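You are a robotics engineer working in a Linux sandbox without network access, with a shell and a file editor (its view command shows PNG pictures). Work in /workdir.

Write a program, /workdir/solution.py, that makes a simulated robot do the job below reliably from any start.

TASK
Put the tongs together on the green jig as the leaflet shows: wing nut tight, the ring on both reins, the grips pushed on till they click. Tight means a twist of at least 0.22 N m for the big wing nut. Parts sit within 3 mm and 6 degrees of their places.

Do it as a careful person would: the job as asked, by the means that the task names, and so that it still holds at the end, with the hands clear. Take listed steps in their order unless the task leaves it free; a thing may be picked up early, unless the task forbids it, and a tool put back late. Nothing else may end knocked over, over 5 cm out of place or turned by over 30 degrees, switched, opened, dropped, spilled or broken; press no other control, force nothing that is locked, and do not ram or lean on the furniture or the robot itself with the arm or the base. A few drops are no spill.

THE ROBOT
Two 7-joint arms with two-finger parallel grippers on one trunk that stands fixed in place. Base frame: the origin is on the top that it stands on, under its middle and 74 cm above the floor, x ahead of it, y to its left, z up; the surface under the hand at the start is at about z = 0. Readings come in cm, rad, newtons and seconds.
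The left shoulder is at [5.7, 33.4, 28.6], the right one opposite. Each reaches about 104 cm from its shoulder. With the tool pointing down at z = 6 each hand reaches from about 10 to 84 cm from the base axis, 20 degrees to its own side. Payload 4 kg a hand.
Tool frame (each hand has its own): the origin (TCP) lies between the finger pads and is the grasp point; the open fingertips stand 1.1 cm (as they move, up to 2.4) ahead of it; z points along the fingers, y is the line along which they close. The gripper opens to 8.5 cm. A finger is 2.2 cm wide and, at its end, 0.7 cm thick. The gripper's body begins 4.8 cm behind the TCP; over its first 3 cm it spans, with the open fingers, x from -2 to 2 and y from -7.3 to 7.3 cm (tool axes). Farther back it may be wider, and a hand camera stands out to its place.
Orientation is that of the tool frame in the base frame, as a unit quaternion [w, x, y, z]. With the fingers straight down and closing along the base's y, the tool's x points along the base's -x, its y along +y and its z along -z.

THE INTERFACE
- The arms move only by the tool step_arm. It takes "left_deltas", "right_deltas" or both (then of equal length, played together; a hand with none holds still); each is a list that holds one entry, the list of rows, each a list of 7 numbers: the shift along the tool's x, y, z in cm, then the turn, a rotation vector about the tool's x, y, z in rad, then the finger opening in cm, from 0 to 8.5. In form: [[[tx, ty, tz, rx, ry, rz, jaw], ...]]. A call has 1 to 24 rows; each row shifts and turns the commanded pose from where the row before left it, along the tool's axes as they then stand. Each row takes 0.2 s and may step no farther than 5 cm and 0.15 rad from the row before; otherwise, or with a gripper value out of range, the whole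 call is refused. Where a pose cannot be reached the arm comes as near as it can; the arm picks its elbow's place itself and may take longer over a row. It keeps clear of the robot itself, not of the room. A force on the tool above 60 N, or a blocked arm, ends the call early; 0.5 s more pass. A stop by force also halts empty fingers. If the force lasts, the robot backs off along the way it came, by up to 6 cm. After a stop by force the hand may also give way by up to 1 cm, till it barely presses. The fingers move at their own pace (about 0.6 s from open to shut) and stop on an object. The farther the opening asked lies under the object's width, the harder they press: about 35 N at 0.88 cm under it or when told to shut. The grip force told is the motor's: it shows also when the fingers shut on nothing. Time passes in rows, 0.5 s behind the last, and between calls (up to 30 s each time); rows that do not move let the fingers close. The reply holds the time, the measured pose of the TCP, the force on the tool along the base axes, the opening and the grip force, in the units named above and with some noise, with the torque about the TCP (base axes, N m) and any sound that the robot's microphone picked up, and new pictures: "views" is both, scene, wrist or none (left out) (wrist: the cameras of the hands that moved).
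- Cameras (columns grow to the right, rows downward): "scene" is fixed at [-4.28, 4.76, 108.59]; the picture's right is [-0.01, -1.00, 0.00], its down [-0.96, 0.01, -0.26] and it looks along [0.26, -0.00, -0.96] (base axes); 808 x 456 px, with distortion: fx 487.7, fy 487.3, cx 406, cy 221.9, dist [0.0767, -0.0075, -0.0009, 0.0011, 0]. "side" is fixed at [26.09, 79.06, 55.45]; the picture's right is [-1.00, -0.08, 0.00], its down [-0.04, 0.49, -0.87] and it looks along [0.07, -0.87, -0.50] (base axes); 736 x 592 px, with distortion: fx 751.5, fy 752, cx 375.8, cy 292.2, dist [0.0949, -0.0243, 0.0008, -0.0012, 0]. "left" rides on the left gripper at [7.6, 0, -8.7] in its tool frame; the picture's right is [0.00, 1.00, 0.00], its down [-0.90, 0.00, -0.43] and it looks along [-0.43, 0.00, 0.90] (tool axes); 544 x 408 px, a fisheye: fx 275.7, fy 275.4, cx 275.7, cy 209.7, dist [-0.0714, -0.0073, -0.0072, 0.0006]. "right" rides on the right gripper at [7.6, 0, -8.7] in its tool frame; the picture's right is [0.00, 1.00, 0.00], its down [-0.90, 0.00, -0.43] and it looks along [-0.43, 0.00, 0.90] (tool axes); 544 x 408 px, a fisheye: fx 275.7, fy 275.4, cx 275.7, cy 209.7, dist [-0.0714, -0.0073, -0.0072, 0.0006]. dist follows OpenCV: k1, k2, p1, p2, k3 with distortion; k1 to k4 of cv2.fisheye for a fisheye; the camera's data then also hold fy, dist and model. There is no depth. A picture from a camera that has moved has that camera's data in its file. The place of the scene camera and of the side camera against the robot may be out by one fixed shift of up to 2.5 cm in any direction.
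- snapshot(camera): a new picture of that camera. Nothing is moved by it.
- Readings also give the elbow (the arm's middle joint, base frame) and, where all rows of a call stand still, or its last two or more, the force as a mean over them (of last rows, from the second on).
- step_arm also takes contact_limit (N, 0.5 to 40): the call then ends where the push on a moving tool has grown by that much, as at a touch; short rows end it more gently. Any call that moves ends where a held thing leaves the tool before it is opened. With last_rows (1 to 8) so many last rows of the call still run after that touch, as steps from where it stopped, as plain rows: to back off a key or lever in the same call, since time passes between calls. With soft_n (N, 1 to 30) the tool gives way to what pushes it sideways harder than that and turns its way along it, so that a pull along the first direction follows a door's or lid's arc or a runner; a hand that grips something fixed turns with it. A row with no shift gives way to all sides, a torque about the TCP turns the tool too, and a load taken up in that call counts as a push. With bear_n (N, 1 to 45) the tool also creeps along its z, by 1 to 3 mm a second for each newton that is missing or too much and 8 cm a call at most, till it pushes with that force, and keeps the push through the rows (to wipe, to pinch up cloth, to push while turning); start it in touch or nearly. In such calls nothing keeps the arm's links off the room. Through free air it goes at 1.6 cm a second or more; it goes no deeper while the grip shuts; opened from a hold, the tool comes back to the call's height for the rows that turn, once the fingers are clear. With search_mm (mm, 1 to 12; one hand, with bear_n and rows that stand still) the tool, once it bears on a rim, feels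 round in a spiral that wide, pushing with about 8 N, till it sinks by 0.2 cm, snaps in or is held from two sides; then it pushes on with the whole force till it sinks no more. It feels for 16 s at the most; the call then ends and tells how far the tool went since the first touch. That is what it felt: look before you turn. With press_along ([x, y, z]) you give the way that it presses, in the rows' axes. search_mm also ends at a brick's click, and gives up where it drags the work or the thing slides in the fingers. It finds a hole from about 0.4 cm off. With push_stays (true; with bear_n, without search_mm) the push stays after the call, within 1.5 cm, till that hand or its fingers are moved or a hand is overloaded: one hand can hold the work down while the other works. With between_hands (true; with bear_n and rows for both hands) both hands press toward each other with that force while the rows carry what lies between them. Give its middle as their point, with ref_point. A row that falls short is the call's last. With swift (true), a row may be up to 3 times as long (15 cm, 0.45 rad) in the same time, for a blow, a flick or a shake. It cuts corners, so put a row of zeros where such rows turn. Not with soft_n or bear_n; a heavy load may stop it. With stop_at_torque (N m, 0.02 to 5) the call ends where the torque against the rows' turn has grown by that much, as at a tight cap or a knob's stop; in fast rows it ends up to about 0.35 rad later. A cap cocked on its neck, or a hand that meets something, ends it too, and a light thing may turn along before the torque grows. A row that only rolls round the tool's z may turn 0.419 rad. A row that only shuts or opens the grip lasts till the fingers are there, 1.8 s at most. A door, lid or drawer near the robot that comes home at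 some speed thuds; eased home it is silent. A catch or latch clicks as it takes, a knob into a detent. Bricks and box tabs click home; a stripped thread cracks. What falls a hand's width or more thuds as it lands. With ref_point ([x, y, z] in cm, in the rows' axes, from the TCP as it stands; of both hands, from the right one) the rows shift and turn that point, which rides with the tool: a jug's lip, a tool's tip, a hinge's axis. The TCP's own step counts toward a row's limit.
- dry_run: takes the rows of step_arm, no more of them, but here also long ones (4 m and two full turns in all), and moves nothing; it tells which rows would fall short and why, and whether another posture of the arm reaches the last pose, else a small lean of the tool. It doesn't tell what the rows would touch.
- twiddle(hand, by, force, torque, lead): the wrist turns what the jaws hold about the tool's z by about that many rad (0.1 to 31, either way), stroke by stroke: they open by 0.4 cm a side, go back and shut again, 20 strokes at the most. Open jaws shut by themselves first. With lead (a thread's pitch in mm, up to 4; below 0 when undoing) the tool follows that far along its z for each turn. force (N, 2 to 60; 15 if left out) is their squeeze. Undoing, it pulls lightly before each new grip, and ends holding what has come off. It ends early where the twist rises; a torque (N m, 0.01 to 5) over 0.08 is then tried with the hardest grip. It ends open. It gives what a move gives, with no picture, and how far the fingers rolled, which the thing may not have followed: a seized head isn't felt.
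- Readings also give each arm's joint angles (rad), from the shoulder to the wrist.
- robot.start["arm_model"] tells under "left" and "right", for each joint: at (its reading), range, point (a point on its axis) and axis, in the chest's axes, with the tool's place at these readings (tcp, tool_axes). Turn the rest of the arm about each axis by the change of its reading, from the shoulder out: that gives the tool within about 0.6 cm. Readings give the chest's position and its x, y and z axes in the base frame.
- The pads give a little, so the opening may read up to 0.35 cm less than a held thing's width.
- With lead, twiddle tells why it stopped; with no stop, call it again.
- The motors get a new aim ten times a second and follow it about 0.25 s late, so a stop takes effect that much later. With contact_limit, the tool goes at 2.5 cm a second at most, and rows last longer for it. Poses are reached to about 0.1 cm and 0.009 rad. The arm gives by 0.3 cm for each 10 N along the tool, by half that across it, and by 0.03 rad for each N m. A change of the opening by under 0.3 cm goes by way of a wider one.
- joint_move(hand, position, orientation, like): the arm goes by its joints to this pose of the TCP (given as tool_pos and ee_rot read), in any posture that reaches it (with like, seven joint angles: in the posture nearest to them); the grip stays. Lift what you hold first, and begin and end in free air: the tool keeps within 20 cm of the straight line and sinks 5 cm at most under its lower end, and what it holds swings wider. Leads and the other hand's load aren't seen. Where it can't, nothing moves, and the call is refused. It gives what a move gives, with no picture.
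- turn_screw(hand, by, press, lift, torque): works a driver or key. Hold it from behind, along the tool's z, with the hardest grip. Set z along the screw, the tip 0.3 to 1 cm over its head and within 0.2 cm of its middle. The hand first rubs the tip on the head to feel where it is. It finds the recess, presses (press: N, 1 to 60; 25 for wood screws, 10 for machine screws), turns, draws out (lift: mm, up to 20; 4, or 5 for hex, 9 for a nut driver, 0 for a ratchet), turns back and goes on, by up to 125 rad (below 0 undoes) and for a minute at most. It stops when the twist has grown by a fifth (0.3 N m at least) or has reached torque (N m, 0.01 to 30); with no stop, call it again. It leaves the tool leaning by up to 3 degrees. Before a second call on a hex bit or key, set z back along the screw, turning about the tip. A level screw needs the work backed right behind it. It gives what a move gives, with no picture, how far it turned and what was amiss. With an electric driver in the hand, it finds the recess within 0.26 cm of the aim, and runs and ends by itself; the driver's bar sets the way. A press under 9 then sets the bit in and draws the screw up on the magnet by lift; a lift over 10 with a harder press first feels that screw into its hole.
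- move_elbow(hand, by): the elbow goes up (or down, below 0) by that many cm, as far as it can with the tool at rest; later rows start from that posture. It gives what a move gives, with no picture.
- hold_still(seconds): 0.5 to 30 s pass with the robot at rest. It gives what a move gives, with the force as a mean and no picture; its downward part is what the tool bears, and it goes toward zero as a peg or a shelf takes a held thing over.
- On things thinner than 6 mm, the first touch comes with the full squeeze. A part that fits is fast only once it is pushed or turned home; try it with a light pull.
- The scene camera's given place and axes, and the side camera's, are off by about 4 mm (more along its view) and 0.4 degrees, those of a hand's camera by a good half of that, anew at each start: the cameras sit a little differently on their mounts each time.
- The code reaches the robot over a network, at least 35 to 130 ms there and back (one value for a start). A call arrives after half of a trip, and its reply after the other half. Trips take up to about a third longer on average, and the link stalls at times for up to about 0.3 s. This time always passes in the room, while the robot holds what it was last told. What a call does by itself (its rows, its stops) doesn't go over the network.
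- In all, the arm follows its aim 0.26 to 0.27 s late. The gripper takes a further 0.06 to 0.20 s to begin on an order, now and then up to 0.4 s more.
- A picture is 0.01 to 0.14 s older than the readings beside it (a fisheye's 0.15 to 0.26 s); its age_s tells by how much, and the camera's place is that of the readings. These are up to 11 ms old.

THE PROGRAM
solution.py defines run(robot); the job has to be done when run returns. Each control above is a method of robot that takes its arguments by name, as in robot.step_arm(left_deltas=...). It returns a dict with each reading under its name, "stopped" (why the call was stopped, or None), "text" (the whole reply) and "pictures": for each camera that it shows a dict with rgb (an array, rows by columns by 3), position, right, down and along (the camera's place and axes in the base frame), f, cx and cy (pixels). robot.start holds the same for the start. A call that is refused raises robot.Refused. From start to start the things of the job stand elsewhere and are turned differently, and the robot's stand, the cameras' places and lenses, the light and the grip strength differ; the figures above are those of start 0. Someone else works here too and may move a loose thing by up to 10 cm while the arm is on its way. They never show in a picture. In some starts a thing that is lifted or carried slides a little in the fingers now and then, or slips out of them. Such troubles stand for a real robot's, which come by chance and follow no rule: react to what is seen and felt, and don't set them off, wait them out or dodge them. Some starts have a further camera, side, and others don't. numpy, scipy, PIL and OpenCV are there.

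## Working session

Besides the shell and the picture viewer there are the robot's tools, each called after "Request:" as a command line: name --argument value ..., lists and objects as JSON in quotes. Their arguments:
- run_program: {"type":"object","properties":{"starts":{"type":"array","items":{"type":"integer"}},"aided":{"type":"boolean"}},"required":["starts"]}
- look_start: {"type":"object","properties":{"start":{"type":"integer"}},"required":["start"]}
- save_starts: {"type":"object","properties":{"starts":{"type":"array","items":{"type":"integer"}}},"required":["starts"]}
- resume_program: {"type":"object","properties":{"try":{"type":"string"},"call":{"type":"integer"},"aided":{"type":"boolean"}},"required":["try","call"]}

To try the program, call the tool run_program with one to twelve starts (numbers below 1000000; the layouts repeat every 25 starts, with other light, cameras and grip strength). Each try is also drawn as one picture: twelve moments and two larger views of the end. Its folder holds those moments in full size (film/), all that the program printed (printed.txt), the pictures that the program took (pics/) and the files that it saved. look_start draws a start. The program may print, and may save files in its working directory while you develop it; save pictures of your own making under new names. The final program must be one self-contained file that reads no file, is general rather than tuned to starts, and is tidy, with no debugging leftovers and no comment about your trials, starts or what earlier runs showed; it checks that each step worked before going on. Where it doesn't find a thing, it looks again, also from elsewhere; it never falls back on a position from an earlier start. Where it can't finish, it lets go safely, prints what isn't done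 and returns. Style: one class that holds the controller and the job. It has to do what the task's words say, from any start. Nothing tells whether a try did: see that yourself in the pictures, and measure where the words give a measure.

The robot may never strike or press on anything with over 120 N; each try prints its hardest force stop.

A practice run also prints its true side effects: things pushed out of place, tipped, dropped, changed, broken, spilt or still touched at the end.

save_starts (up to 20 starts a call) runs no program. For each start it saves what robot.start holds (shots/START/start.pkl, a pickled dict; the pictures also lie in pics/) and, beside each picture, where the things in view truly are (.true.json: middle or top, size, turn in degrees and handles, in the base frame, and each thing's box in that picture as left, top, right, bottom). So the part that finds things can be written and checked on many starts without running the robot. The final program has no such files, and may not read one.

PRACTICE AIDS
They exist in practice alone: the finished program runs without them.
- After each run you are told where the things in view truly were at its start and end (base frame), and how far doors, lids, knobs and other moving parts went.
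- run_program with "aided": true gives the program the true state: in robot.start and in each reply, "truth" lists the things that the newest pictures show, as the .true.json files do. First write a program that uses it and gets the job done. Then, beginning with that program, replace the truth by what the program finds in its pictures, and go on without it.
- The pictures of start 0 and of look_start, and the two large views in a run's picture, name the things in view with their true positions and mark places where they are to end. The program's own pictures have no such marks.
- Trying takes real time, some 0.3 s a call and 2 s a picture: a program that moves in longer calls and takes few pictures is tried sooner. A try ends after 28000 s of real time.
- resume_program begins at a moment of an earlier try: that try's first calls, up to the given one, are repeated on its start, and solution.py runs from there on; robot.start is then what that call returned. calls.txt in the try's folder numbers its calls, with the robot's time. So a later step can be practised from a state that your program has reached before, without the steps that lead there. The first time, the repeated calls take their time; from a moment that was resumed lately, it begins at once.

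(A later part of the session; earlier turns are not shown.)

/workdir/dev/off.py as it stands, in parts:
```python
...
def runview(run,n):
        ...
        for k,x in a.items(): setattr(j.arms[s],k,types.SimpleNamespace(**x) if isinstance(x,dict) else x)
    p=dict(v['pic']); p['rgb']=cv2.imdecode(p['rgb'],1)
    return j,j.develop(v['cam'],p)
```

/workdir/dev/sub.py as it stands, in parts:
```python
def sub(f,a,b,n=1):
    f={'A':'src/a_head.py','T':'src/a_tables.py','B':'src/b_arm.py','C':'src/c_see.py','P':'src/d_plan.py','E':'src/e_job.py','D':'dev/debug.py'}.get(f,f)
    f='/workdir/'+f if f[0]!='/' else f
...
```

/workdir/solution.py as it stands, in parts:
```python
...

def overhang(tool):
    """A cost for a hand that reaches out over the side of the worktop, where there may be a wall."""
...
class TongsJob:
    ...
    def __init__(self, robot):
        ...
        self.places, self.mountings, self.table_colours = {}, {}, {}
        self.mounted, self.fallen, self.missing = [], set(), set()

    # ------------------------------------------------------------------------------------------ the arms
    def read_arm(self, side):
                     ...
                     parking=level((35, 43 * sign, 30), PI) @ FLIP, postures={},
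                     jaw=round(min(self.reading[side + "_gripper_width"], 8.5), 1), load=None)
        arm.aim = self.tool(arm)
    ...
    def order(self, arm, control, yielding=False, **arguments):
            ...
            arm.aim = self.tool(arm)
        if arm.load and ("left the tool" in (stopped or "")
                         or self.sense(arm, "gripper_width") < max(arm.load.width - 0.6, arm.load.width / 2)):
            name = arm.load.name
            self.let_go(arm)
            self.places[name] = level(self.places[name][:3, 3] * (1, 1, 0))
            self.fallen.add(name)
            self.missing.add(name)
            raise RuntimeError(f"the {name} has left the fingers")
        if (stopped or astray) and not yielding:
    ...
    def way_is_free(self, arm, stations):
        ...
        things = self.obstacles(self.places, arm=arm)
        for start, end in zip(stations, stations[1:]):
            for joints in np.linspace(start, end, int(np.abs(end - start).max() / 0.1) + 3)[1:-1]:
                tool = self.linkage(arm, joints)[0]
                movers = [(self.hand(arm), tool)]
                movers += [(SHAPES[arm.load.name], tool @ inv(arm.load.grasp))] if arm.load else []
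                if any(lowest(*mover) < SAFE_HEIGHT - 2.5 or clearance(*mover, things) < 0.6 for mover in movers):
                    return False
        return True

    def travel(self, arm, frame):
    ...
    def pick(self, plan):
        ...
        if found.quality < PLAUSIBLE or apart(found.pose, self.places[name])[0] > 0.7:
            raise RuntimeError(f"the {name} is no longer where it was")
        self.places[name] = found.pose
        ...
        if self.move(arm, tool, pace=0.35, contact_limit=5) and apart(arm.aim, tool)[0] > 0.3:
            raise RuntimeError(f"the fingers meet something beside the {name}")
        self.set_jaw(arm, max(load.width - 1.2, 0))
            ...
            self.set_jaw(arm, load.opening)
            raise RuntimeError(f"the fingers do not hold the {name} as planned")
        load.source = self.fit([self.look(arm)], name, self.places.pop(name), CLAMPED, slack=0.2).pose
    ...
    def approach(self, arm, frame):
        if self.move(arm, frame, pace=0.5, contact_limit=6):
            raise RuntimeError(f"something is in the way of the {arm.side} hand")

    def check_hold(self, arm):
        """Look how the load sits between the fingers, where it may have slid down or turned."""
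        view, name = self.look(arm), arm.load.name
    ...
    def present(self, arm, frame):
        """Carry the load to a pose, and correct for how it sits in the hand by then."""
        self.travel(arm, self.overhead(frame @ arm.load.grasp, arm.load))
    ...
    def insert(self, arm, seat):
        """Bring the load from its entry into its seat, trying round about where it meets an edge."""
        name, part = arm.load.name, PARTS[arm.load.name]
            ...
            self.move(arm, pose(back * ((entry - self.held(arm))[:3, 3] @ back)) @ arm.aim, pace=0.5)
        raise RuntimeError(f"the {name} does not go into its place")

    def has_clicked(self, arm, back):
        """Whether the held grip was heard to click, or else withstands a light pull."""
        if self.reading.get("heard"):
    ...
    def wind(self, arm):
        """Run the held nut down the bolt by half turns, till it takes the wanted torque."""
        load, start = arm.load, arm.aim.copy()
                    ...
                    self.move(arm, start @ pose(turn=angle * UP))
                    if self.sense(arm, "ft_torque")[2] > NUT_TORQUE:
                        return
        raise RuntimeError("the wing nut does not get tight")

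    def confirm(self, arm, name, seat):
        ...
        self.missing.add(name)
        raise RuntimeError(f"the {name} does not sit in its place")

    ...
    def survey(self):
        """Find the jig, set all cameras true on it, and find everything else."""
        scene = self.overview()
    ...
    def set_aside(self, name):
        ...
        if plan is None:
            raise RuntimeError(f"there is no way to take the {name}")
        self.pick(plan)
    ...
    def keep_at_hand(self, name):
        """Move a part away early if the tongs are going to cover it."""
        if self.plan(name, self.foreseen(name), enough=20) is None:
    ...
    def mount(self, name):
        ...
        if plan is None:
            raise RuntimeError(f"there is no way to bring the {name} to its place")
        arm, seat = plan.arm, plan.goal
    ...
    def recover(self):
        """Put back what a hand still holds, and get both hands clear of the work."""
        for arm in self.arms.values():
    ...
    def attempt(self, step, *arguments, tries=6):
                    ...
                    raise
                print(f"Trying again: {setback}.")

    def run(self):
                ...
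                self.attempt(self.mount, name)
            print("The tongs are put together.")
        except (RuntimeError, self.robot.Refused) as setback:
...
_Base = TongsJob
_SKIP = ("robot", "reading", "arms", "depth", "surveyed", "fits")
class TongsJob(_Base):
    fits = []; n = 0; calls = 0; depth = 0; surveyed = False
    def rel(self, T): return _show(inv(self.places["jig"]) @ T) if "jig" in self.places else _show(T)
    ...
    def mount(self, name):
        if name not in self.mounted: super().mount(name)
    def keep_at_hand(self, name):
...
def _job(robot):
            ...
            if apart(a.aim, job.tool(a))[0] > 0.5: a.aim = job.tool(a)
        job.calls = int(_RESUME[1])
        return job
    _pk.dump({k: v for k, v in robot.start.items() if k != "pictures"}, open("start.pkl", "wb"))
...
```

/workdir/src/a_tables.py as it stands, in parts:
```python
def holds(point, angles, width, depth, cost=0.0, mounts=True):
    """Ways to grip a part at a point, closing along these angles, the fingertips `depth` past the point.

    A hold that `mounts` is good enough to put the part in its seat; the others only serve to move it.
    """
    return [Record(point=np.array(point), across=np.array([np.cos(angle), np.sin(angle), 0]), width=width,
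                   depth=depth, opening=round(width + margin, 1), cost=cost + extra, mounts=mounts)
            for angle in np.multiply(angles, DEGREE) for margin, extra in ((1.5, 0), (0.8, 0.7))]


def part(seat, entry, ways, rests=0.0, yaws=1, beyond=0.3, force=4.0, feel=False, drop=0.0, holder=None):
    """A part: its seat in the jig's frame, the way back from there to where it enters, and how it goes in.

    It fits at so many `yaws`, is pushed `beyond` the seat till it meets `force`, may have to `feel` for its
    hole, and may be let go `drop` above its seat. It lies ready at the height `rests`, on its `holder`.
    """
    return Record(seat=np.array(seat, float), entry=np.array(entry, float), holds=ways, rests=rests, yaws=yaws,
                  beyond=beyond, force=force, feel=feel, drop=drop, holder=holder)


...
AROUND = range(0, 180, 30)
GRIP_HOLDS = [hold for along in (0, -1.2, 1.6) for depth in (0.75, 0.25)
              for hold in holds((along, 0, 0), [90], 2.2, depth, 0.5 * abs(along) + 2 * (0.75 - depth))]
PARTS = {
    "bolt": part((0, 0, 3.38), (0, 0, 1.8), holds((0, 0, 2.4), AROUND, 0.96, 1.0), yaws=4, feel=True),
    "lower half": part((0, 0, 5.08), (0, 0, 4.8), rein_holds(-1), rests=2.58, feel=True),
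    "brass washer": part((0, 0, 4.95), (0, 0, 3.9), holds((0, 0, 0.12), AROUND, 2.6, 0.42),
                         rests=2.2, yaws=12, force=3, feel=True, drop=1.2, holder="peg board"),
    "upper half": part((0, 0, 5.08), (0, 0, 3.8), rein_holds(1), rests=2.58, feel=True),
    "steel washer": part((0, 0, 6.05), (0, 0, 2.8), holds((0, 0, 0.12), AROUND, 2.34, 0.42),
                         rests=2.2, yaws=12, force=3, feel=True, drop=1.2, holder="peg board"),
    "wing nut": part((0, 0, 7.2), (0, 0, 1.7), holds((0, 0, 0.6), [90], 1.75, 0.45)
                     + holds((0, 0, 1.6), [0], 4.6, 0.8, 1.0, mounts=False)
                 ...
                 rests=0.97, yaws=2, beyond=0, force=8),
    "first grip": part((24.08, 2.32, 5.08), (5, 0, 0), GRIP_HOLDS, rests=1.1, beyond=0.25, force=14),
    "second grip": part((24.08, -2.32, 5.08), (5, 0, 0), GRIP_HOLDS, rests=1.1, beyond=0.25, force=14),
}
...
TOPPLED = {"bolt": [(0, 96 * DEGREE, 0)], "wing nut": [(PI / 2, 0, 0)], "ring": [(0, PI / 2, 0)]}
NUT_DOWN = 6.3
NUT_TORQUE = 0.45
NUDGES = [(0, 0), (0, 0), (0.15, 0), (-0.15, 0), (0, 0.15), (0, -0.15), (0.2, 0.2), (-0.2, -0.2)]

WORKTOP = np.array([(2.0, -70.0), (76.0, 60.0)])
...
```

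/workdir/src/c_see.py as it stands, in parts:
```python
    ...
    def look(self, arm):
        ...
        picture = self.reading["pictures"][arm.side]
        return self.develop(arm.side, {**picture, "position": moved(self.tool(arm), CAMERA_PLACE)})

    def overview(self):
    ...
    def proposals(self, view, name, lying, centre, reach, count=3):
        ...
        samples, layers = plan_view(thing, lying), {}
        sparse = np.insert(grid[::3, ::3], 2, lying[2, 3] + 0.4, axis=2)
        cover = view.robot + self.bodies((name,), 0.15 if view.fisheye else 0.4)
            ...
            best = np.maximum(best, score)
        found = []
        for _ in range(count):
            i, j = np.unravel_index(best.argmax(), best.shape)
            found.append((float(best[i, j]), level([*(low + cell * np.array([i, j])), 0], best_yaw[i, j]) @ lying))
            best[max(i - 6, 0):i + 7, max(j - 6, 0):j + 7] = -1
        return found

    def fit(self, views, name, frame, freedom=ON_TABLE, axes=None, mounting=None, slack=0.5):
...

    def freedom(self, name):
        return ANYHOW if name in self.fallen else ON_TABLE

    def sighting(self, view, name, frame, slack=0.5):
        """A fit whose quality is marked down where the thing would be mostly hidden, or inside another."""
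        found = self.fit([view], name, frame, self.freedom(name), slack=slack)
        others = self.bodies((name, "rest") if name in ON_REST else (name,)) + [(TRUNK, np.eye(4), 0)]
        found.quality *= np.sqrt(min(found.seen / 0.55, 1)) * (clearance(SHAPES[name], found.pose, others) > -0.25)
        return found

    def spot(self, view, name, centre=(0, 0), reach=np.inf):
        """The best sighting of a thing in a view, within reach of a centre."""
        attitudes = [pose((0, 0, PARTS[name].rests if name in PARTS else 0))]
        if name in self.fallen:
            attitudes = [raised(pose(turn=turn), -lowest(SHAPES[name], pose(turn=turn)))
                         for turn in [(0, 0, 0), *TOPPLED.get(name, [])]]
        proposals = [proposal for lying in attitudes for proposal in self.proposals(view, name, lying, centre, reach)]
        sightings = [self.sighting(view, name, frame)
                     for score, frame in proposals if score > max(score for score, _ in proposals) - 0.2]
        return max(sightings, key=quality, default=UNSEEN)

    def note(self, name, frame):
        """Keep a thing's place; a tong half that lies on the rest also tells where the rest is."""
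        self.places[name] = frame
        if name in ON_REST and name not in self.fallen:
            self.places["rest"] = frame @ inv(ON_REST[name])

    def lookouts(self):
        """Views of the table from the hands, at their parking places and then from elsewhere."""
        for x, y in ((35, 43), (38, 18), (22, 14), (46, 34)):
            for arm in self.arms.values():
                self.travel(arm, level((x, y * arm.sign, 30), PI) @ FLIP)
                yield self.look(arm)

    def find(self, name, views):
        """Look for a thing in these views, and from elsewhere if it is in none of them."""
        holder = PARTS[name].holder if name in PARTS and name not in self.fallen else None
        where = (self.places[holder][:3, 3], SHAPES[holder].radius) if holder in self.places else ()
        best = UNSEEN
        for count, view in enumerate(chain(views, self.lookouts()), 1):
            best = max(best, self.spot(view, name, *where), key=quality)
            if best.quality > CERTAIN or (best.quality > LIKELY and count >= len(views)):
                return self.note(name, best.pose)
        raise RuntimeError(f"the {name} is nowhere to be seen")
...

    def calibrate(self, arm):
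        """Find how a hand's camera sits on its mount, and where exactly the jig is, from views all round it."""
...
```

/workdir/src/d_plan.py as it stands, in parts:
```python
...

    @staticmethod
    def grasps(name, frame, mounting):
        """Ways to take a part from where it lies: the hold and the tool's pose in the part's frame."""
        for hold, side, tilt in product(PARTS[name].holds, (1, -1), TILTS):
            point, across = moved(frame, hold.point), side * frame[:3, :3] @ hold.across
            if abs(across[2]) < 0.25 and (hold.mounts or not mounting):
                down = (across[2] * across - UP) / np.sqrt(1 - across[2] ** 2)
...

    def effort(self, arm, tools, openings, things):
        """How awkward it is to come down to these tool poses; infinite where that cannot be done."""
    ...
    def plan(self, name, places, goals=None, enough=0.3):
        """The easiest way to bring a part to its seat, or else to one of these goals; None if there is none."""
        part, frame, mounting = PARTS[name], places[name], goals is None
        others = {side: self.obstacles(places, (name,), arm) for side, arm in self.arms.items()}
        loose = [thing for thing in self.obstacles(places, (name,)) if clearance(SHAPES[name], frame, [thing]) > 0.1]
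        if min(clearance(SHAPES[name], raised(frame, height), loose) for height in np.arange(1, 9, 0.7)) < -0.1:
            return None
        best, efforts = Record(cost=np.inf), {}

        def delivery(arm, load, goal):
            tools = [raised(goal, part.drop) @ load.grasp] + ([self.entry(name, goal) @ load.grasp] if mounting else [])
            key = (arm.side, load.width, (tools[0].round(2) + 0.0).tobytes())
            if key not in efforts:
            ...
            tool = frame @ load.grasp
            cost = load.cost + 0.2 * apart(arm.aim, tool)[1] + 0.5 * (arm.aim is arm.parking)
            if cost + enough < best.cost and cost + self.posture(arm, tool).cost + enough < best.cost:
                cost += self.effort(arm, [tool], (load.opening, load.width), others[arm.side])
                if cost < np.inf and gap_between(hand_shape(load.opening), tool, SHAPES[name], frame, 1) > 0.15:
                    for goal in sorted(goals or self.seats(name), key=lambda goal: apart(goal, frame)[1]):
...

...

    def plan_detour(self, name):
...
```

View /tmp/o.png

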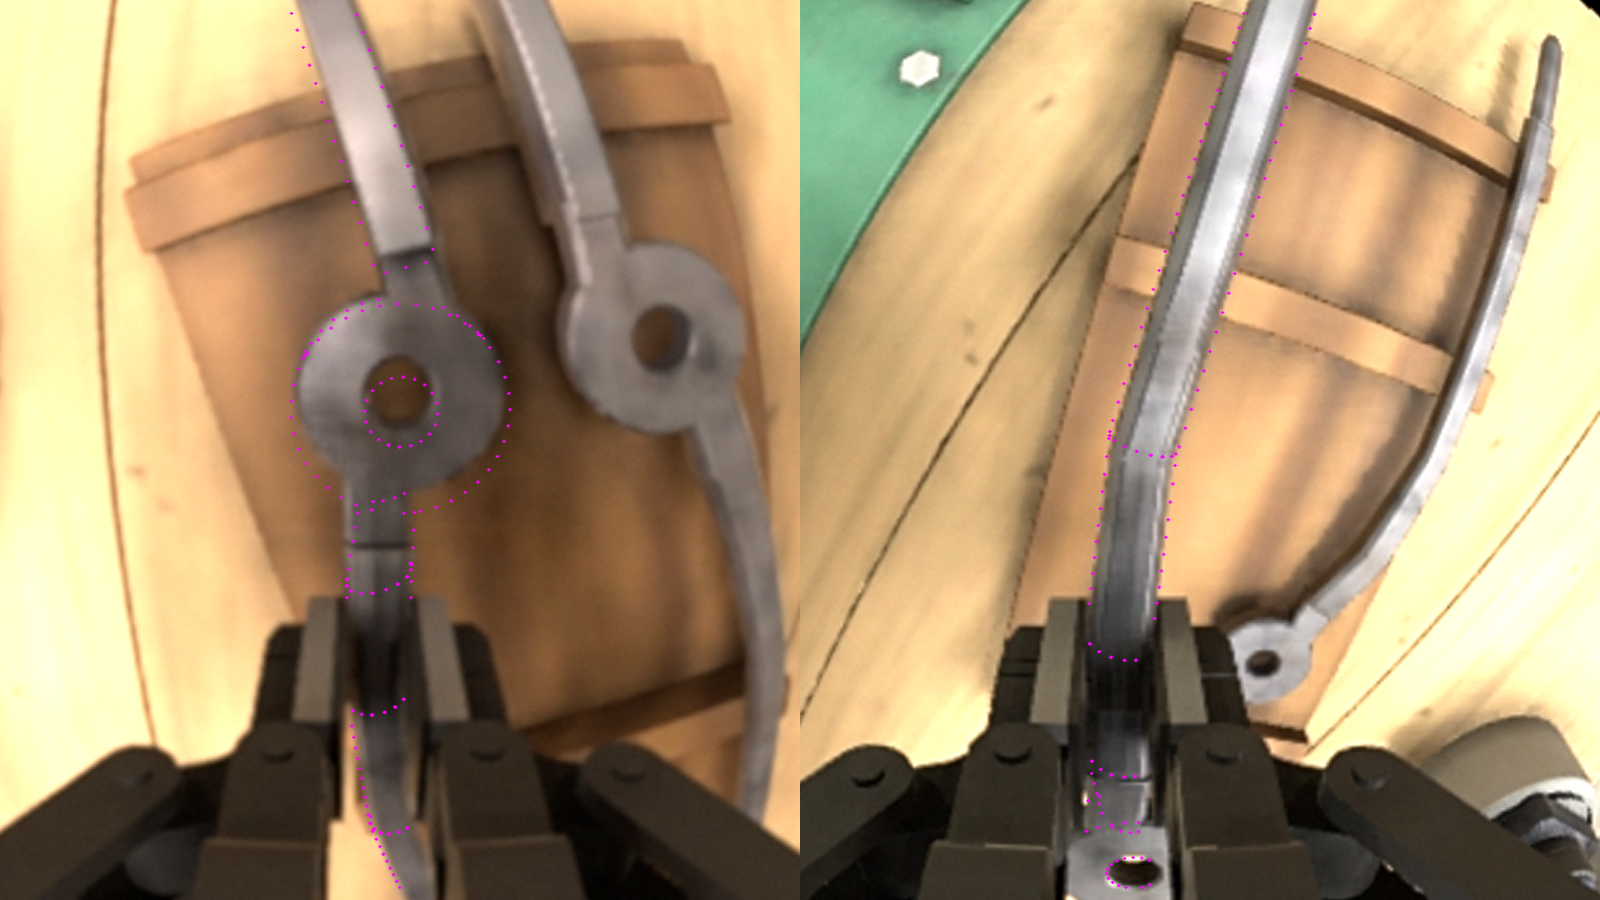

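```bash
cd /workdir; cat > /tmp/e.py <<'EOF'
from sub import sub
# ---- tables
sub('A','''def overhang(tool):''','''def on_table(thing, frame):
    return raised(frame, -lowest(thing, frame))


def overhang(tool):''')
sub('T','''def holds(point, angles, width, depth, cost=0.0, mounts=True):
    """Ways to grip a part at a point, closing along these angles, the fingertips `depth` past the point.

    A hold that `mounts` is good enough to put the part in its seat; the others only serve to move it.
    """
    return [Record(point=np.array(point), across=np.array([np.cos(angle), np.sin(angle), 0]), width=width,
                   depth=depth, opening=round(width + margin, 1), cost=cost + extra, mounts=mounts)
''','''def holds(point, angles, width, depth, cost=0.0, mounts=True, sink=0.0):
    """Ways to grip a part at a point, closing along these angles, the fingertips `depth` past the point.

    A hold that `mounts` is good enough to put the part in its seat; the others only serve to move it.
    The fingers `sink` so much farther unless they touch what the part lies on.
    """
    return [Record(point=np.array(point), across=np.array([np.cos(angle), np.sin(angle), 0]), width=width,
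                   depth=depth, opening=round(width + margin, 1), cost=cost + extra, mounts=mounts, sink=sink)
''')
sub('T','''def part(seat, entry, ways, rests=0.0, yaws=1, beyond=0.3, force=4.0, feel=False, drop=0.0, holder=None):
    """A part: its seat in the jig's frame, the way back from there to where it enters, and how it goes in.

    It fits at so many `yaws`, is pushed `beyond` the seat till it meets `force`, may have to `feel` for its
    hole, and may be let go `drop` above its seat. It lies ready at the height `rests`, on its `holder`.
    """
    return Record(seat=np.array(seat, float), entry=np.array(entry, float), holds=ways, rests=rests, yaws=yaws,
                  beyond=beyond, force=force, feel=feel, drop=drop, holder=holder)
''','''def part(seat, entry, ways, rests=0.0, holder=None, topples=(), yaws=1, force=4.0, feel=False, short=0.5, drop=0.0):
    """A part: its seat in the jig's frame, the way back from there to where it enters, and its holds.

    It lies ready at the height `rests`, on its `holder`; `topples` are the turns, in degrees, that it may lie in
    after a fall. It fits at so many `yaws`, is pushed till it meets `force`, may have to `feel` for its hole,
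    may seem to end up to `short` of its seat, and may be let go `drop` above it.
    """
    return Record(seat=np.array(seat, float), entry=np.array(entry, float), holds=ways, rests=rests, holder=holder,
                  topples=[pose(turn=np.multiply(turn, DEGREE)) for turn in topples], yaws=yaws, force=force,
                  feel=feel, short=short, drop=drop)
''')
s=open('src/a_tables.py').read(); a=s.index('PARTS = {'); b=s.index('NUT_DOWN = ')
s=s[:a]+'''WASHER = dict(rests=2.2, holder="peg board", topples=[(0, 0, 0)], yaws=12, force=3, feel=True, drop=1.2)
HALF = dict(rests=2.58, topples=[(0, 0, 0), (180, 0, 0)], feel=True)
PARTS = {
    "bolt": part((0, 0, 3.38), (0, 0, 1.8), holds((0, 0, 2.4), AROUND, 0.96, 1.0),
                 topples=[(0, 96, 0)], yaws=4, feel=True, short=0.24),
    "lower half": part((0, 0, 5.08), (0, 0, 4.8), rein_holds(-1), **HALF),
    "brass washer": part((0, 0, 4.95), (0, 0, 3.9), holds((0, 0, 0.12), AROUND, 2.6, 0.02, sink=0.4), **WASHER),
    "upper half": part((0, 0, 5.08), (0, 0, 3.8), rein_holds(1), **HALF),
    "steel washer": part((0, 0, 6.05), (0, 0, 2.8), holds((0, 0, 0.12), AROUND, 2.34, 0.02, sink=0.4), **WASHER),
    "wing nut": part((0, 0, 7.2), (0, 0, 1.7), NUT_HOLDS, topples=[(92, 0, 0), (119, 0, 0)], yaws=12, force=3),
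    "ring": part((17.1, 0, 5.05), (8.6, 0, 0), RING_HOLDS, rests=0.97, topples=[(0, 90, 0)], yaws=2, force=8),
    "first grip": part((24.08, 2.32, 5.08), (5, 0, 0), GRIP_HOLDS, rests=1.1, force=14),
    "second grip": part((24.08, -2.32, 5.08), (5, 0, 0), GRIP_HOLDS, rests=1.1, force=14),
}
ON_REST = {"lower half": pose((-6.4, -2.2, 2.58)), "upper half": pose((-6.4, 2.2, 2.58))}
'''+s[b:]
s=s.replace('''GRIP_HOLDS = ''','''NUT_HOLDS = (holds((0, 0, 0.6), [90], 1.75, 0.45) + holds((0, 0, 1.6), [0], 4.6, 0.8, 1.0, mounts=False)
             + [hold for end in (-1.8, 1.8) for hold in holds((end, 0, 1.6), [90], 0.34, 0.6, 1.5, mounts=False)])
RING_HOLDS = (holds((0, 0, 0), [90], 6.6, 0.65) + holds((0, 0, 0), [90], 6.6, 0.15, 1.5)
              + [hold for end in (0, -2, 2) for hold in holds((0, end, 0.6), [0], 1.4, 0.7, abs(end) / 2, False)])
GRIP_HOLDS = ''',1)
s=s.replace('NUT_TORQUE = 0.45\n','NUT_TORQUE = 0.45\nNUT_STROKES = 9\n')
open('src/a_tables.py','w').write(s)
# ---- arms
sub('B','''        self.mounted, self.fallen, self.missing = [], set(), set()
''','''        self.mounted, self.strayed, self.mirages, self.tried, self.strokes = set(), set(), [], [], 0
''')
sub('B','''        if arm.load and ("left the tool" in (stopped or "")
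                         or self.sense(arm, "gripper_width") < max(arm.load.width - 0.6, arm.load.width / 2)):
            name = arm.load.name
            self.let_go(arm)
            self.places[name] = level(self.places[name][:3, 3] * (1, 1, 0))
            self.fallen.add(name)
            self.missing.add(name)
''','''        if arm.load and ("left the tool" in (stopped or "") or self.sense(arm, "grip_force") < 5
                         or self.sense(arm, "gripper_width") < max(arm.load.width - 0.6, arm.load.width / 2)):
            name = arm.load.name
            self.let_go(arm)
            self.places[name] = raised(self.places[name], min(4.5 - lowest(SHAPES[name], self.places[name]), 0))
''')
sub('B','''        for start, end in zip(stations, stations[1:]):
            for joints in np.linspace(start, end, int(np.abs(end - start).max() / 0.1) + 3)[1:-1]:
                tool = self.linkage(arm, joints)[0]
                movers = [(self.hand(arm), tool)]
                movers += [(SHAPES[arm.load.name], tool @ inv(arm.load.grasp))] if arm.load else []
                if any(lowest(*mover) < SAFE_HEIGHT - 2.5 or clearance(*mover, things) < 0.6 for mover in movers):
                    return False
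        return True
''','''
        def room(joints):
            tool = self.linkage(arm, joints)[0]
            movers = [(self.hand(arm), tool)]
            movers += [(SHAPES[arm.load.name], tool @ inv(arm.load.grasp))] if arm.load else []
            return min(min(lowest(*mover) - SAFE_HEIGHT + 3, clearance(*mover, things)) for mover in movers)

        needed = min(0.6, room(stations[0]) - 0.1, room(stations[-1]) - 0.1)
        return all(room(joints) > needed for start, end in zip(stations, stations[1:])
                   for joints in np.linspace(start, end, int(np.abs(end - start).max() / 0.1) + 3)[1:-1])
''')
# ---- seeing
sub('C','''        return self.develop(arm.side, {**picture, "position": moved(self.tool(arm), CAMERA_PLACE)})
''','''        view = self.develop(arm.side, {**picture, "position": moved(self.tool(arm), CAMERA_PLACE)})
        view.tool = self.tool(arm)
        return view
''')
sub('C','''2, lying[2, 3] + 0.4, axis=2)''','''2, max(lying[2, 3], name in self.strayed) + 0.4, axis=2)''')
sub('C','''        found = []
        for _ in range(count):
            i, j = np.unravel_index(best.argmax(), best.shape)
            found.append((float(best[i, j]), level([*(low + cell * np.array([i, j])), 0], best_yaw[i, j]) @ lying))
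            best[max(i - 6, 0):i + 7, max(j - 6, 0):j + 7] = -1
        return found
''','''        found, cells = [], grid[border:-border, border:-border]
        for frame in self.mirages:
            best[norm(cells - frame[:2, 3], axis=2) < 1.5] = -1
        for _ in range(count):
            top = np.unravel_index(best.argmax(), best.shape)
            found.append((float(best[top]), level([*cells[top], 0], best_yaw[top]) @ lying))
            best[norm(cells - cells[top], axis=2) < 6.5 * cell] = -1
        return found
''')
s=open('src/c_see.py').read(); a=s.index('    def freedom(self'); b=s.index('    def calibrate(')
s=s[:a]+'''    def sighting(self, view, name, frame, slack=0.5):
        """A fit whose quality is marked down where the thing would be mostly hidden, or inside another."""
        thing, strayed, way = SHAPES[name], name in self.strayed, (view.camera - frame)[:3, 3]
        others = self.bodies((name, "rest") if name in ON_REST and not strayed else (name,)) + [(TRUNK, np.eye(4), 0)]
        if strayed and not self.has_entered(name, frame):
            nearer = (pose(way * height / way[2]) @ frame for height in np.arange(0, 7, 0.2))
            frame = next((lifted for lifted in nearer if clearance(thing, lifted, others) > -0.15), frame)
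        found = self.fit([view], name, frame, ANYHOW if strayed else ON_TABLE, slack=slack)
        found.quality *= np.sqrt(min(found.seen / 0.55, 1)) * (strayed or clearance(thing, found.pose, others) > -0.25)
        return found

    def spot(self, view, name, centre=(0, 0), reach=np.inf):
        """The best sighting of a thing in a view, within reach of a centre."""
        attitudes = [pose((0, 0, PARTS[name].rests if name in PARTS else 0))]
        if name in self.strayed:
            attitudes += [on_table(SHAPES[name], lying) for lying in PARTS[name].topples]
        proposals = [proposal for lying in attitudes for proposal in self.proposals(view, name, lying, centre, reach)]
        sightings = [self.sighting(view, name, frame)
                     for score, frame in proposals if score > max(score for score, _ in proposals) - 0.2]
        return max(sightings, key=quality, default=UNSEEN)

    def note(self, name, frame):
        """Keep a thing's place; a tong half that lies on the rest also tells where the rest is."""
        self.places[name] = frame
        if name in ON_REST and name not in self.strayed:
            self.places["rest"] = frame @ inv(ON_REST[name])

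    def lookouts(self):
        """Views of the table from the hands, at their parking places and then from elsewhere."""
        for x, y in ((35, 43), (38, 18), (22, 14)):
            for arm in self.arms.values():
                self.travel(arm, level((x, y * arm.sign, 30), PI) @ FLIP)
                yield self.look(arm)

    def find(self, name, views):
        """Look for a thing in these views, and from elsewhere if it is in none of them."""
        best, where = UNSEEN, ()
        if name in PARTS and PARTS[name].holder and name not in self.strayed:
            self.find(PARTS[name].holder, views)
            where = self.places[PARTS[name].holder][:3, 3], SHAPES[PARTS[name].holder].radius
        for count, view in enumerate(chain(views, self.lookouts()), 1):
            best = max(best, self.spot(view, name, *where), key=quality)
            if best.quality > CERTAIN or (best.quality > LIKELY and count >= len(views)):
                break
        if best.quality < PLAUSIBLE:
            self.strayed |= {name} & set(PARTS)
            raise RuntimeError(f"the {name} is nowhere to be seen")
        self.note(name, best.pose)

    def track(self, view, name, thorough):
        """Bring a thing's place up to date from a close view; tells whether it was seen."""
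        best = self.sighting(view, name, self.places[name], slack=1.0)
        for reach, enough in ((2, 1.0 if thorough else LIKELY), (13, CERTAIN if thorough else PLAUSIBLE)):
            if best.quality < enough and (thorough or best.seen > 0.5):
                best = max(best, self.spot(view, name, self.places[name][:3, 3], reach), key=quality)
        if best.quality > LIKELY - 0.06 * thorough:
            self.note(name, best.pose)
            return True
        return False

    def look_at(self, name, views):
        """Take a close view of a part, from another side than these views."""
        point = moved(self.places[name], PARTS[name].holds[0].point)
        things, options = self.obstacles(self.places), []
        for arm, yaw, tilt in product(self.arms.values(), np.arange(8) * PI / 4, TILTS[[0, 3, 4]]):
            tool = self.overhead(level(point, yaw) @ FLIP @ pose(turn=(0, tilt, 0)) @ pose((0, 0, -10)))
            cost = self.posture(arm, tool).cost + 3 * abs(tilt) + norm(point - arm.shoulder) / 15
            if cost < np.inf and clearance(hand_shape(8.5), tool, things) > 1.5:
                blind = hidden(point[None] + UP / 2, moved(tool, CAMERA_PLACE), self.bodies((name,)))[0]
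                alike = sum(apart(view.tool, tool)[1] < 1.2 for view in views)
                options.append((cost + 5 * blind + 8 * alike + overhang(tool), arm, tool))
        if not options:
            raise RuntimeError(f"no hand gets near the {name}")
        _, arm, tool = min(options, key=lambda option: option[0])
        self.travel(arm, tool)
        arm.jaw = 8.5
        return self.look(arm)

    def triangulate(self, name, views):
        """Find from two views how a part lies, flat on the table or otherwise; tells whether they agree."""
        free = self.fit(views, name, self.places[name], ANYHOW, slack=0.8)
        lying = max([np.eye(4), *PARTS[name].topples], key=lambda lying: lying[2, :3] @ free.pose[2, :3])
        flat = pose(free.pose[:3, 3], np.cross(free.pose[:3, :3] @ lying[2, :3], UP)) @ pose(turn=turn_of(free.pose))
        flat = self.fit(views, name, on_table(SHAPES[name], flat), slack=0.3)
        best = flat if flat.quality > free.quality - 0.04 else free
        if best.quality > LIKELY - 0.03:
            self.places[name] = best.pose
            return True
        return False

    def inspect(self, name):
        """Take a close look at a part and at what is near it, wherever it may have got to."""
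        self.mirages = []
        for _ in range(4):
            views = []
            for _ in range(3):
                before = self.places[name]
                views.append(self.look_at(name, views))
                if (self.track(views[-1], name, thorough=True) and apart(before, self.places[name])[0] < 4
                        and (name not in self.strayed or (len(views) > 1 and self.triangulate(name, views[-2:])))):
                    self.mirages = []
                    for other, frame in list(self.places.items()):
                        if other not in (name, "jig", "rest", *self.strayed) and gap_between(
                                SHAPES[name], self.places[name], SHAPES[other], frame, 9) < 9:
                            self.track(views[-1], other, thorough=False)
                    return
            self.mirages.append(self.places[name])
            self.find(name, [self.overview()])
        self.strayed.add(name)
        raise RuntimeError(f"the {name} cannot be made out")

    def is_seated(self, name, views):
        """Whether a part is seen in its place, in these views or else from other sides."""
        before = self.places[name]
        seat = self.places[name] = min(self.seats(name), key=lambda seat: apart(seat, before)[1])
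        for count in range(4):
            if count == len(views):
                views.append(self.look_at(name, views))
            found = self.fit([views[count]], name, seat, IN_SEAT)
            distance, angle = apart(found.pose, seat)
            along = norm((found.pose - seat)[:2, 3]) if name == "ring" else 0
            if found.quality > PLAUSIBLE and distance < 0.45 and along < 0.15 and angle < 6 * DEGREE:
                return True
        self.places[name] = before
        return False

'''+s[b:]
open('src/c_see.py','w').write(s)
# ---- planning
s=open('src/d_plan.py').read(); a=s.index('    @staticmethod\n    def grasps'); b=s.index('    def effort(')
s=s[:a]+'''    def has_entered(self, name, frame):
        """Whether a part at this pose is on the way between its entry and its seat."""
        offset, way = (inv(self.places["jig"]) @ frame)[:3, 3] - PARTS[name].seat, PARTS[name].entry
        along = offset @ way / norm(way)
        return -2 < along < norm(way) - 1.2 and norm(offset - along * way / norm(way)) < 0.6

    @staticmethod
    def grasps(name, frame, mounting):
        """Ways to take a part from where it lies: the hold and the tool's pose in the part's frame."""
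        floor = max(lowest(SHAPES[name], frame), 0) + 0.1
        for hold, side, tilt in product(PARTS[name].holds, (1, -1), TILTS):
            point, across = moved(frame, hold.point), side * frame[:3, :3] @ hold.across
            if abs(across[2]) < 0.25 and (hold.mounts or not mounting):
                down = (across[2] * across - UP) / np.sqrt(1 - across[2] ** 2)
                tool = pose(point)
                tool[:3, :3] = np.c_[np.cross(across, down), across, down]
                room = point[2] - floor - abs(across[2]) * (hold.width / 2 + 0.7)
                aside = 0 if room - 1.1 * abs(np.sin(tilt)) > hold.depth * np.cos(tilt) else np.clip(tilt, -0.6, 0.6)
                depth = min(hold.depth, (room - (1.1 - abs(aside)) * abs(np.sin(tilt))) / np.cos(tilt))
                tool = tool @ pose(turn=(0, tilt, 0)) @ pose((aside, 0, depth - fingertip(hold.width)))
                unwatched = (inv(tool) @ frame)[0, 3] < -2.5
                if depth > -0.1:
                    yield Record(name=name, grasp=inv(frame) @ tool, width=hold.width, opening=hold.opening,
                                 sink=hold.sink, cost=hold.cost + 3 * abs(tilt) + hold.depth - depth + unwatched)

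'''+s[b:]
a=s.index('    def plan_detour(')
s=s[:a]+'''    def plan_detour(self, name):
        """A way to set a part down at a free place, upright or so that it tips upright if that can be done."""
        thing, frame, future = SHAPES[name], self.places[name], self.foreseen(name)
        things = self.obstacles(self.places, (name,)) + [(SHAPES[other], self.seats(other)[0], 0) for other in PARTS]
        spots = [spot for spot in product(range(22, 55, 5), range(-45, 46, 5))
                 if all(norm(spot - arm.shoulder[:2]) > 28 for arm in self.arms.values())]
        spots.sort(key=lambda spot: norm(spot - frame[:2, 3]) + norm(spot - self.places["jig"][:2, 3]))
        leaning = [pose(turn=(lean, 0, 0)) for lean in (0.5, -0.5) if name == "wing nut"]
        for attitudes in ([np.eye(4)], leaning, [pose(turn=turn_of(frame))]):
            goals = (on_table(thing, level((*spot, 0), yaw) @ attitude)
                     for spot, yaw, attitude in product(spots, np.arange(4) * PI / 2, attitudes))
            goals = list(islice((goal for goal in goals if clearance(thing, goal, things) > 2.9), 80))
            while plan := self.plan(name, self.places, goals):
                upright = on_table(thing, level(plan.goal[:3, 3], np.arctan2(plan.goal[1, 0], plan.goal[0, 0])))
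                if self.plan(name, {**future, name: upright}, enough=20):
                    return plan
                goals = [goal for goal in goals if apart(goal, plan.goal)[0] > 6]
        return None

'''
open('src/d_plan.py','w').write(s)
sub('P','''        if min(clearance(SHAPES[name], raised(frame, height), loose) for height in np.arange(1, 9, 0.7)) < -0.1:
            return None
''','''        if not self.has_entered(name, frame) and any(
                clearance(SHAPES[name], raised(frame, height), loose) < -0.1 for height in np.arange(1, 9, 0.7)):
            return None
''')
sub('P','''        part, frame, mounting = PARTS[name], places[name], goals is None
''','''        part, frame, mounting = PARTS[name], places[name], goals is None
        goals = sorted(self.seats(name) if mounting else goals, key=lambda goal: self.distance(goal, frame))
''')
sub('P','''            tools = [raised(goal, part.drop) @ load.grasp] + ([self.entry(name, goal) @ load.grasp] if mounting else [])
''','''            stops = [raised(goal, part.drop), self.entry(name, goal)] if mounting else [goal]
            tools = [stop @ load.grasp for stop in stops]
''')
sub('P','''(arm.aim is arm.parking)
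''','''(arm.aim is arm.parking)
            cost += 1.5 * sum(side == arm.side and norm(grasp - load.grasp) < 0.1 for side, grasp in self.tried)
''')
sub('P','''                    for goal in sorted(goals or self.seats(name), key=lambda goal: apart(goal, frame)[1]):
                        total = cost + 0.1 * apart(goal, frame)[1]
''','''                    for goal in goals:
                        total = cost + self.distance(goal, frame)
''')
sub('P','''    def can_wind(''','''    @staticmethod
    def distance(first, second):
        """A cost for carrying a part from one pose to another."""
        return np.dot(apart(first, second), (0.02, 0.1))

    def can_wind(''')
EOF
PYTHONPATH=dev python3 /tmp/e.py; cat > src/e_job.py <<'EOF'
    # ------------------------------------------------------------------------------------------ handling

    def approach(self, arm, frame):
        if self.move(arm, frame, pace=0.5, contact_limit=6):
            raise RuntimeError(f"something is in the way of the {arm.side} hand")

    def pick(self, plan):
        """Grip a part as planned, and lift it unless it is already on the way into its seat."""
        arm, load, name = plan.arm, plan.load, plan.load.name
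        self.tried.append((arm.side, load.grasp))
        tool = self.places[name] @ load.grasp
        self.travel(arm, self.overhead(tool))
        arm.jaw = load.opening
        top = -lowest(SHAPES[name], FLIP @ self.places[name])
        hover = max(top + 1.2 - lowest(hand_shape(load.opening), tool), 2)
        self.approach(arm, raised(tool, hover))
        found = self.fit([self.look(arm)], name, self.places[name])
        if found.quality < PLAUSIBLE - 0.04 or apart(found.pose, self.places[name])[0] > 0.7:
            raise RuntimeError(f"the {name} is no longer where it was")
        self.places[name], tool = found.pose, found.pose @ load.grasp
        self.move(arm, raised(tool, hover))
        if self.move(arm, tool, pace=0.35, contact_limit=5):
            if apart(arm.aim, tool)[0] > 0.3:
                raise RuntimeError(f"the fingers meet something beside the {name}")
        elif load.sink:
            self.move(arm, tool @ pose(load.sink * UP), pace=0.08, contact_limit=2.5)
        self.set_jaw(arm, max(load.width - 1.2, 0))
        self.strayed.add(name)
        if abs(self.sense(arm, "gripper_width") - load.width) > 0.3:
            self.set_jaw(arm, load.opening)
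            raise RuntimeError(f"the fingers do not hold the {name} as planned")
        load.source = self.fit([self.look(arm)], name, self.places.pop(name), CLAMPED, slack=0.2).pose
        load.grasp, arm.load = inv(load.source) @ self.tool(arm), load
        if not self.has_entered(name, load.source):
            self.move(arm, raised(arm.aim, 1.5), pace=0.5)
            self.rise(arm)
            self.check_hold(arm)

    def check_hold(self, arm):
        """Look how the load sits between the fingers, where it may have slid down or turned."""
        view, name = self.look(arm), arm.load.name
        tool, frame = self.tool(arm), self.held(arm)
        pads = level(moved(tool, 1.7 * UP), np.arctan2(-tool[0, 1], tool[1, 1]))
        best = self.fit([view], name, frame, FIXED)
        needed = best.quality + 0.06
        for slide, turn in product((0, 0.4, 0.8), (0, -0.15, 0.15)):
            start = pads @ pose(-slide * UP, (0, turn, 0)) @ inv(pads) @ frame
            found = self.fit([view], name, start, IN_HAND, pads, slack=0.3)
            if found.quality > needed + 0.05 * slide:
                best, needed = found, found.quality + 0.03
            if best.quality > CERTAIN:
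                break
        arm.load.grasp = inv(best.pose) @ tool

    def present(self, arm, frame):
        """Carry the load to a pose, and correct for how it sits in the hand by then."""
        if apart(self.held(arm), frame)[0] > 1.5:
            self.travel(arm, self.overhead(frame @ arm.load.grasp, arm.load))
            self.approach(arm, frame @ arm.load.grasp)
        self.check_hold(arm)

    def let_go(self, arm, opening=None):
        load, self.places[arm.load.name], arm.load = arm.load, self.held(arm), None
        self.set_jaw(arm, opening or round(load.width + 0.7, 1))

    def set_down(self, arm, frame):
        self.present(arm, raised(frame, 1.5))
        self.move(arm, raised(frame, 1.5) @ arm.load.grasp)
        self.move(arm, raised(frame, -0.5) @ arm.load.grasp, pace=0.2, contact_limit=3)
        self.let_go(arm)
        self.rise(arm)

    def insert(self, arm, seat):
        """Bring the load from its entry into its seat, trying round about where it meets an edge."""
        name, part = arm.load.name, PARTS[arm.load.name]
        entry, sideways = self.entry(name, seat), self.places["jig"][:3, 1]
        back = (entry - seat)[:3, 3] / norm(part.entry)

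        def is_in():
            fingers = lowest(SHAPES[name], self.held(arm)) - lowest(self.hand(arm), self.tool(arm))
            return (self.held(arm) - seat)[:3, 3] @ back - np.clip(fingers, 0, part.drop) < part.short

        for across, up in NUDGES:
            nudge = across * sideways + up * np.cross(back, sideways)
            if not self.has_entered(name, self.held(arm)):
                self.present(arm, entry)
                if name == "wing nut" and (seat @ arm.load.grasp)[2, 2] > -np.cos(4 * DEGREE):
                    raise RuntimeError("the wing nut sits askew in the fingers")
                self.move(arm, pose(nudge) @ entry @ arm.load.grasp)
            goal = pose(nudge - (name != "ring") * part.short * back) @ seat @ arm.load.grasp
            self.move(arm, goal, pace=0.2, contact_limit=part.force)
            for _ in range(2):
                if part.feel and not is_in():
                    self.step(arm, np.zeros((2, 6)), bear_n=part.force + 1, search_mm=4,
                              press_along=(-back @ arm.aim[:3, :3]).tolist())
            if is_in() and ("grip" not in name or self.has_clicked(arm, back)):
                return
            if self.move(arm, pose(back * ((entry - self.held(arm))[:3, 3] @ back)) @ arm.aim, pace=0.3,
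                         contact_limit=2 * part.force):
                break
        raise RuntimeError(f"the {name} does not go into its place")

    def has_clicked(self, arm, back):
        """Whether the held grip was heard to click, or else withstands a light pull."""
        if self.reading.get("heard"):
            return True
        start, push = arm.aim, max(self.sense(arm, "force") @ back, 0)
        fast = self.move(arm, pose(0.8 * back) @ start, pace=0.1, contact_limit=push + 4)
        return fast and apart(arm.aim, start)[0] < 0.5

    def settle(self, arm, seat):
        """Bring the load exactly to its seat, where nothing stops it."""
        for _ in range(5):
            if norm((self.held(arm) - seat)[:2, 3]) > 0.07:
                self.move(arm, pose((seat - self.held(arm))[:3, 3] / 2) @ seat @ arm.load.grasp, contact_limit=8)

    def wind(self, arm):
        """Run the held nut down the bolt by half turns, till it takes the wanted torque."""
        load = arm.load
        start = level(moved(self.places["jig"], (NUT_DOWN + 0.4 + fingertip(load.width)) * UP),
                      np.arctan2(-arm.aim[0, 1], arm.aim[1, 1])) @ FLIP
        self.roll(arm, PI, bear_n=3, stop_at_torque=0.3)
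        for _ in range(2 * NUT_STROKES):
            self.let_go(arm, 6.0)
            self.roll(arm, -self.turned(arm, start))
            self.move(arm, start)
            arm.load = load
            self.set_jaw(arm, 0.0)
            self.strokes += 1
            if self.roll(arm, PI, stop_at_torque=0.2):
                for angle in [*np.arange(self.turned(arm, start) + 0.1, PI, 0.1), PI]:
                    self.move(arm, start @ pose(turn=angle * UP))
                    if self.sense(arm, "ft_torque")[2] > NUT_TORQUE:
                        if self.strokes < NUT_STROKES:
                            raise RuntimeError("the wing nut jams before it is down")
                        return
        raise RuntimeError("the wing nut does not get tight")

    @staticmethod
    def turned(arm, start):
        return (turn_of(inv(start) @ arm.aim)[2] + 1) % (2 * PI) - 1

    # ------------------------------------------------------------------------------------------ the steps

    def survey(self):
        """Find the jig, set all cameras true on it, and find everything else."""
        scene = self.overview()
        for name in ("leaflet", "jig"):
            self.find(name, [scene])
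        rough = self.places["jig"]
        for arm in self.arms.values():
            self.calibrate(arm)
        self.mountings["scene"] = inv(scene.given) @ pose((self.places["jig"] - rough)[:3, 3]) @ scene.given
        views = [self.overview(), *map(self.look, self.arms.values())]
        self.fit(views[:1], "jig", self.places["jig"], FIXED, mounting=SCENE_MOUNT)
        for name in ("leaflet", "lower half", "upper half", "first grip", "second grip", "brass washer",
                     "steel washer", "ring", "bolt", "wing nut"):
            self.find(name, views)

    def set_aside(self, name):
        plan = self.plan_detour(name)
        if plan is None:
            raise RuntimeError(f"there is no way to take the {name}")
        self.pick(plan)
        self.set_down(plan.arm, plan.goal)

    def keep_at_hand(self, name):
        """Move a part away early if the tongs are going to cover it."""
        if name in self.strayed or self.plan(name, self.foreseen(name), enough=20) is None:
            self.inspect(name)
            if self.plan(name, self.foreseen(name), enough=20) is None:
                self.set_aside(name)

    def mount(self, name):
        """Put a part in its place on the jig and see that it sits there."""
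        needs_force = name == "wing nut" or "grip" in name
        near = apart(self.places[name], self.seats(name)[0])[0] < 7
        if not (name in self.strayed and near and not needs_force and self.is_seated(name, [])):
            for _ in range(3):
                self.inspect(name)
                if plan := self.plan(name, self.places):
                    break
                self.set_aside(name)
            else:
                raise RuntimeError(f"there is no way to bring the {name} to its place")
            self.pick(plan)
            self.insert(plan.arm, plan.goal)
            if name == "wing nut":
                self.wind(plan.arm)
            elif name == "ring":
                self.settle(plan.arm, plan.goal)
            self.let_go(plan.arm, 3.0 if name == "wing nut" else None)
            self.rise(plan.arm)
            plan.arm.jaw = 8.5
            if name != "wing nut" and not self.is_seated(name, [self.look(plan.arm)]):
                raise RuntimeError(f"the {name} does not sit in its place")
        self.mounted.add(name)
        self.tried = []

    def recover(self):
        """Put back what a hand still holds, and get both hands clear of the work."""
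        for arm in self.arms.values():
            if arm.load and self.has_entered(arm.load.name, self.held(arm)):
                self.let_go(arm)
            elif arm.load:
                self.set_down(arm, arm.load.source)
            self.rise(arm)

    def attempt(self, step, *arguments, tries=10):
        for remaining in reversed(range(tries)):
            try:
                self.recover()
                return step(*arguments)
            except (RuntimeError, self.robot.Refused) as setback:
                if not remaining:
                    raise
                print(f"Trying again: {setback}.")

    def withdraw(self, arm):
        """Put down whatever the hand may still hold, right where it is, and take the hand away."""
        try:
            if arm.load:
                drop = lowest(SHAPES[arm.load.name], self.held(arm))
                self.move(arm, raised(arm.aim, -drop), pace=0.3, contact_limit=3)
                self.let_go(arm)
            self.park(arm)
        except (RuntimeError, self.robot.Refused) as setback:
            print(f"The {arm.side} hand stays where it is: {setback}.")

    def run(self):
        try:
            self.attempt(self.survey, tries=3)
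            for name in ("wing nut", "ring", "first grip", "second grip"):
                self.attempt(self.keep_at_hand, name)
            for name in (*PARTS, "ring"):
                self.mounted.discard(name)
                self.attempt(self.mount, name)
            print("The tongs are put together.")
        except (RuntimeError, self.robot.Refused) as setback:
            missing = ", ".join(name for name in PARTS if name not in self.mounted)
            print(f"Giving up: {setback}. Not in place: {missing}.")
        for arm in sorted(self.arms.values(), key=lambda arm: arm.load is None):
            self.withdraw(arm)


def run(robot):
    TongsJob(robot).run()
EOF
cat > /tmp/e.py <<'EOF'
from sub import sub
sub('D','''        job.calls = int(_RESUME[1])
''','''        job.calls = int(_RESUME[1]); job.skip = set(job.mounted); job.mounted = set(job.mounted); job.strayed |= job.mounted | getattr(job, "fallen", set())
''')
sub('D','''        if name not in self.mounted: super().mount(name)''','''        if name in self.skip: self.skip = self.skip - {name}; self.mounted.add(name)
        else: super().mount(name)''')
sub('D','fits = []; n = 0','skip = set(); fits = []; n = 0')
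sub('D','"surveyed", "fits")','"surveyed", "fits", "skip")')
sub('dev/off.py','''    p=dict(v['pic']); p['rgb']=cv2.imdecode(p['rgb'],1)
    return j,j.develop(v['cam'],p)''','''    p=dict(v['pic']); p['rgb']=cv2.imdecode(p['rgb'],1); j.mounted=set(j.mounted); j.strayed|=j.mounted
    w=j.develop(v['cam'],p); w.n=n
    if v['cam'] in j.arms: w.tool=j.tool(j.arms[v['cam']])
    return j,w''')
EOF
PYTHONPATH=dev python3 /tmp/e.py; dev/build.sh; python3 -m pyflakes solution.py 2>&1 | head; grep -n "fallen\|missing\b" src/*.py
```

```text
1373 ../solution.py
python3.13: No module named pyflakes
src/e_job.py:240:            missing = ", ".join(name for name in PARTS if name not in self.mounted)
src/e_job.py:241:            print(f"Giving up: {setback}. Not in place: {missing}.")
```

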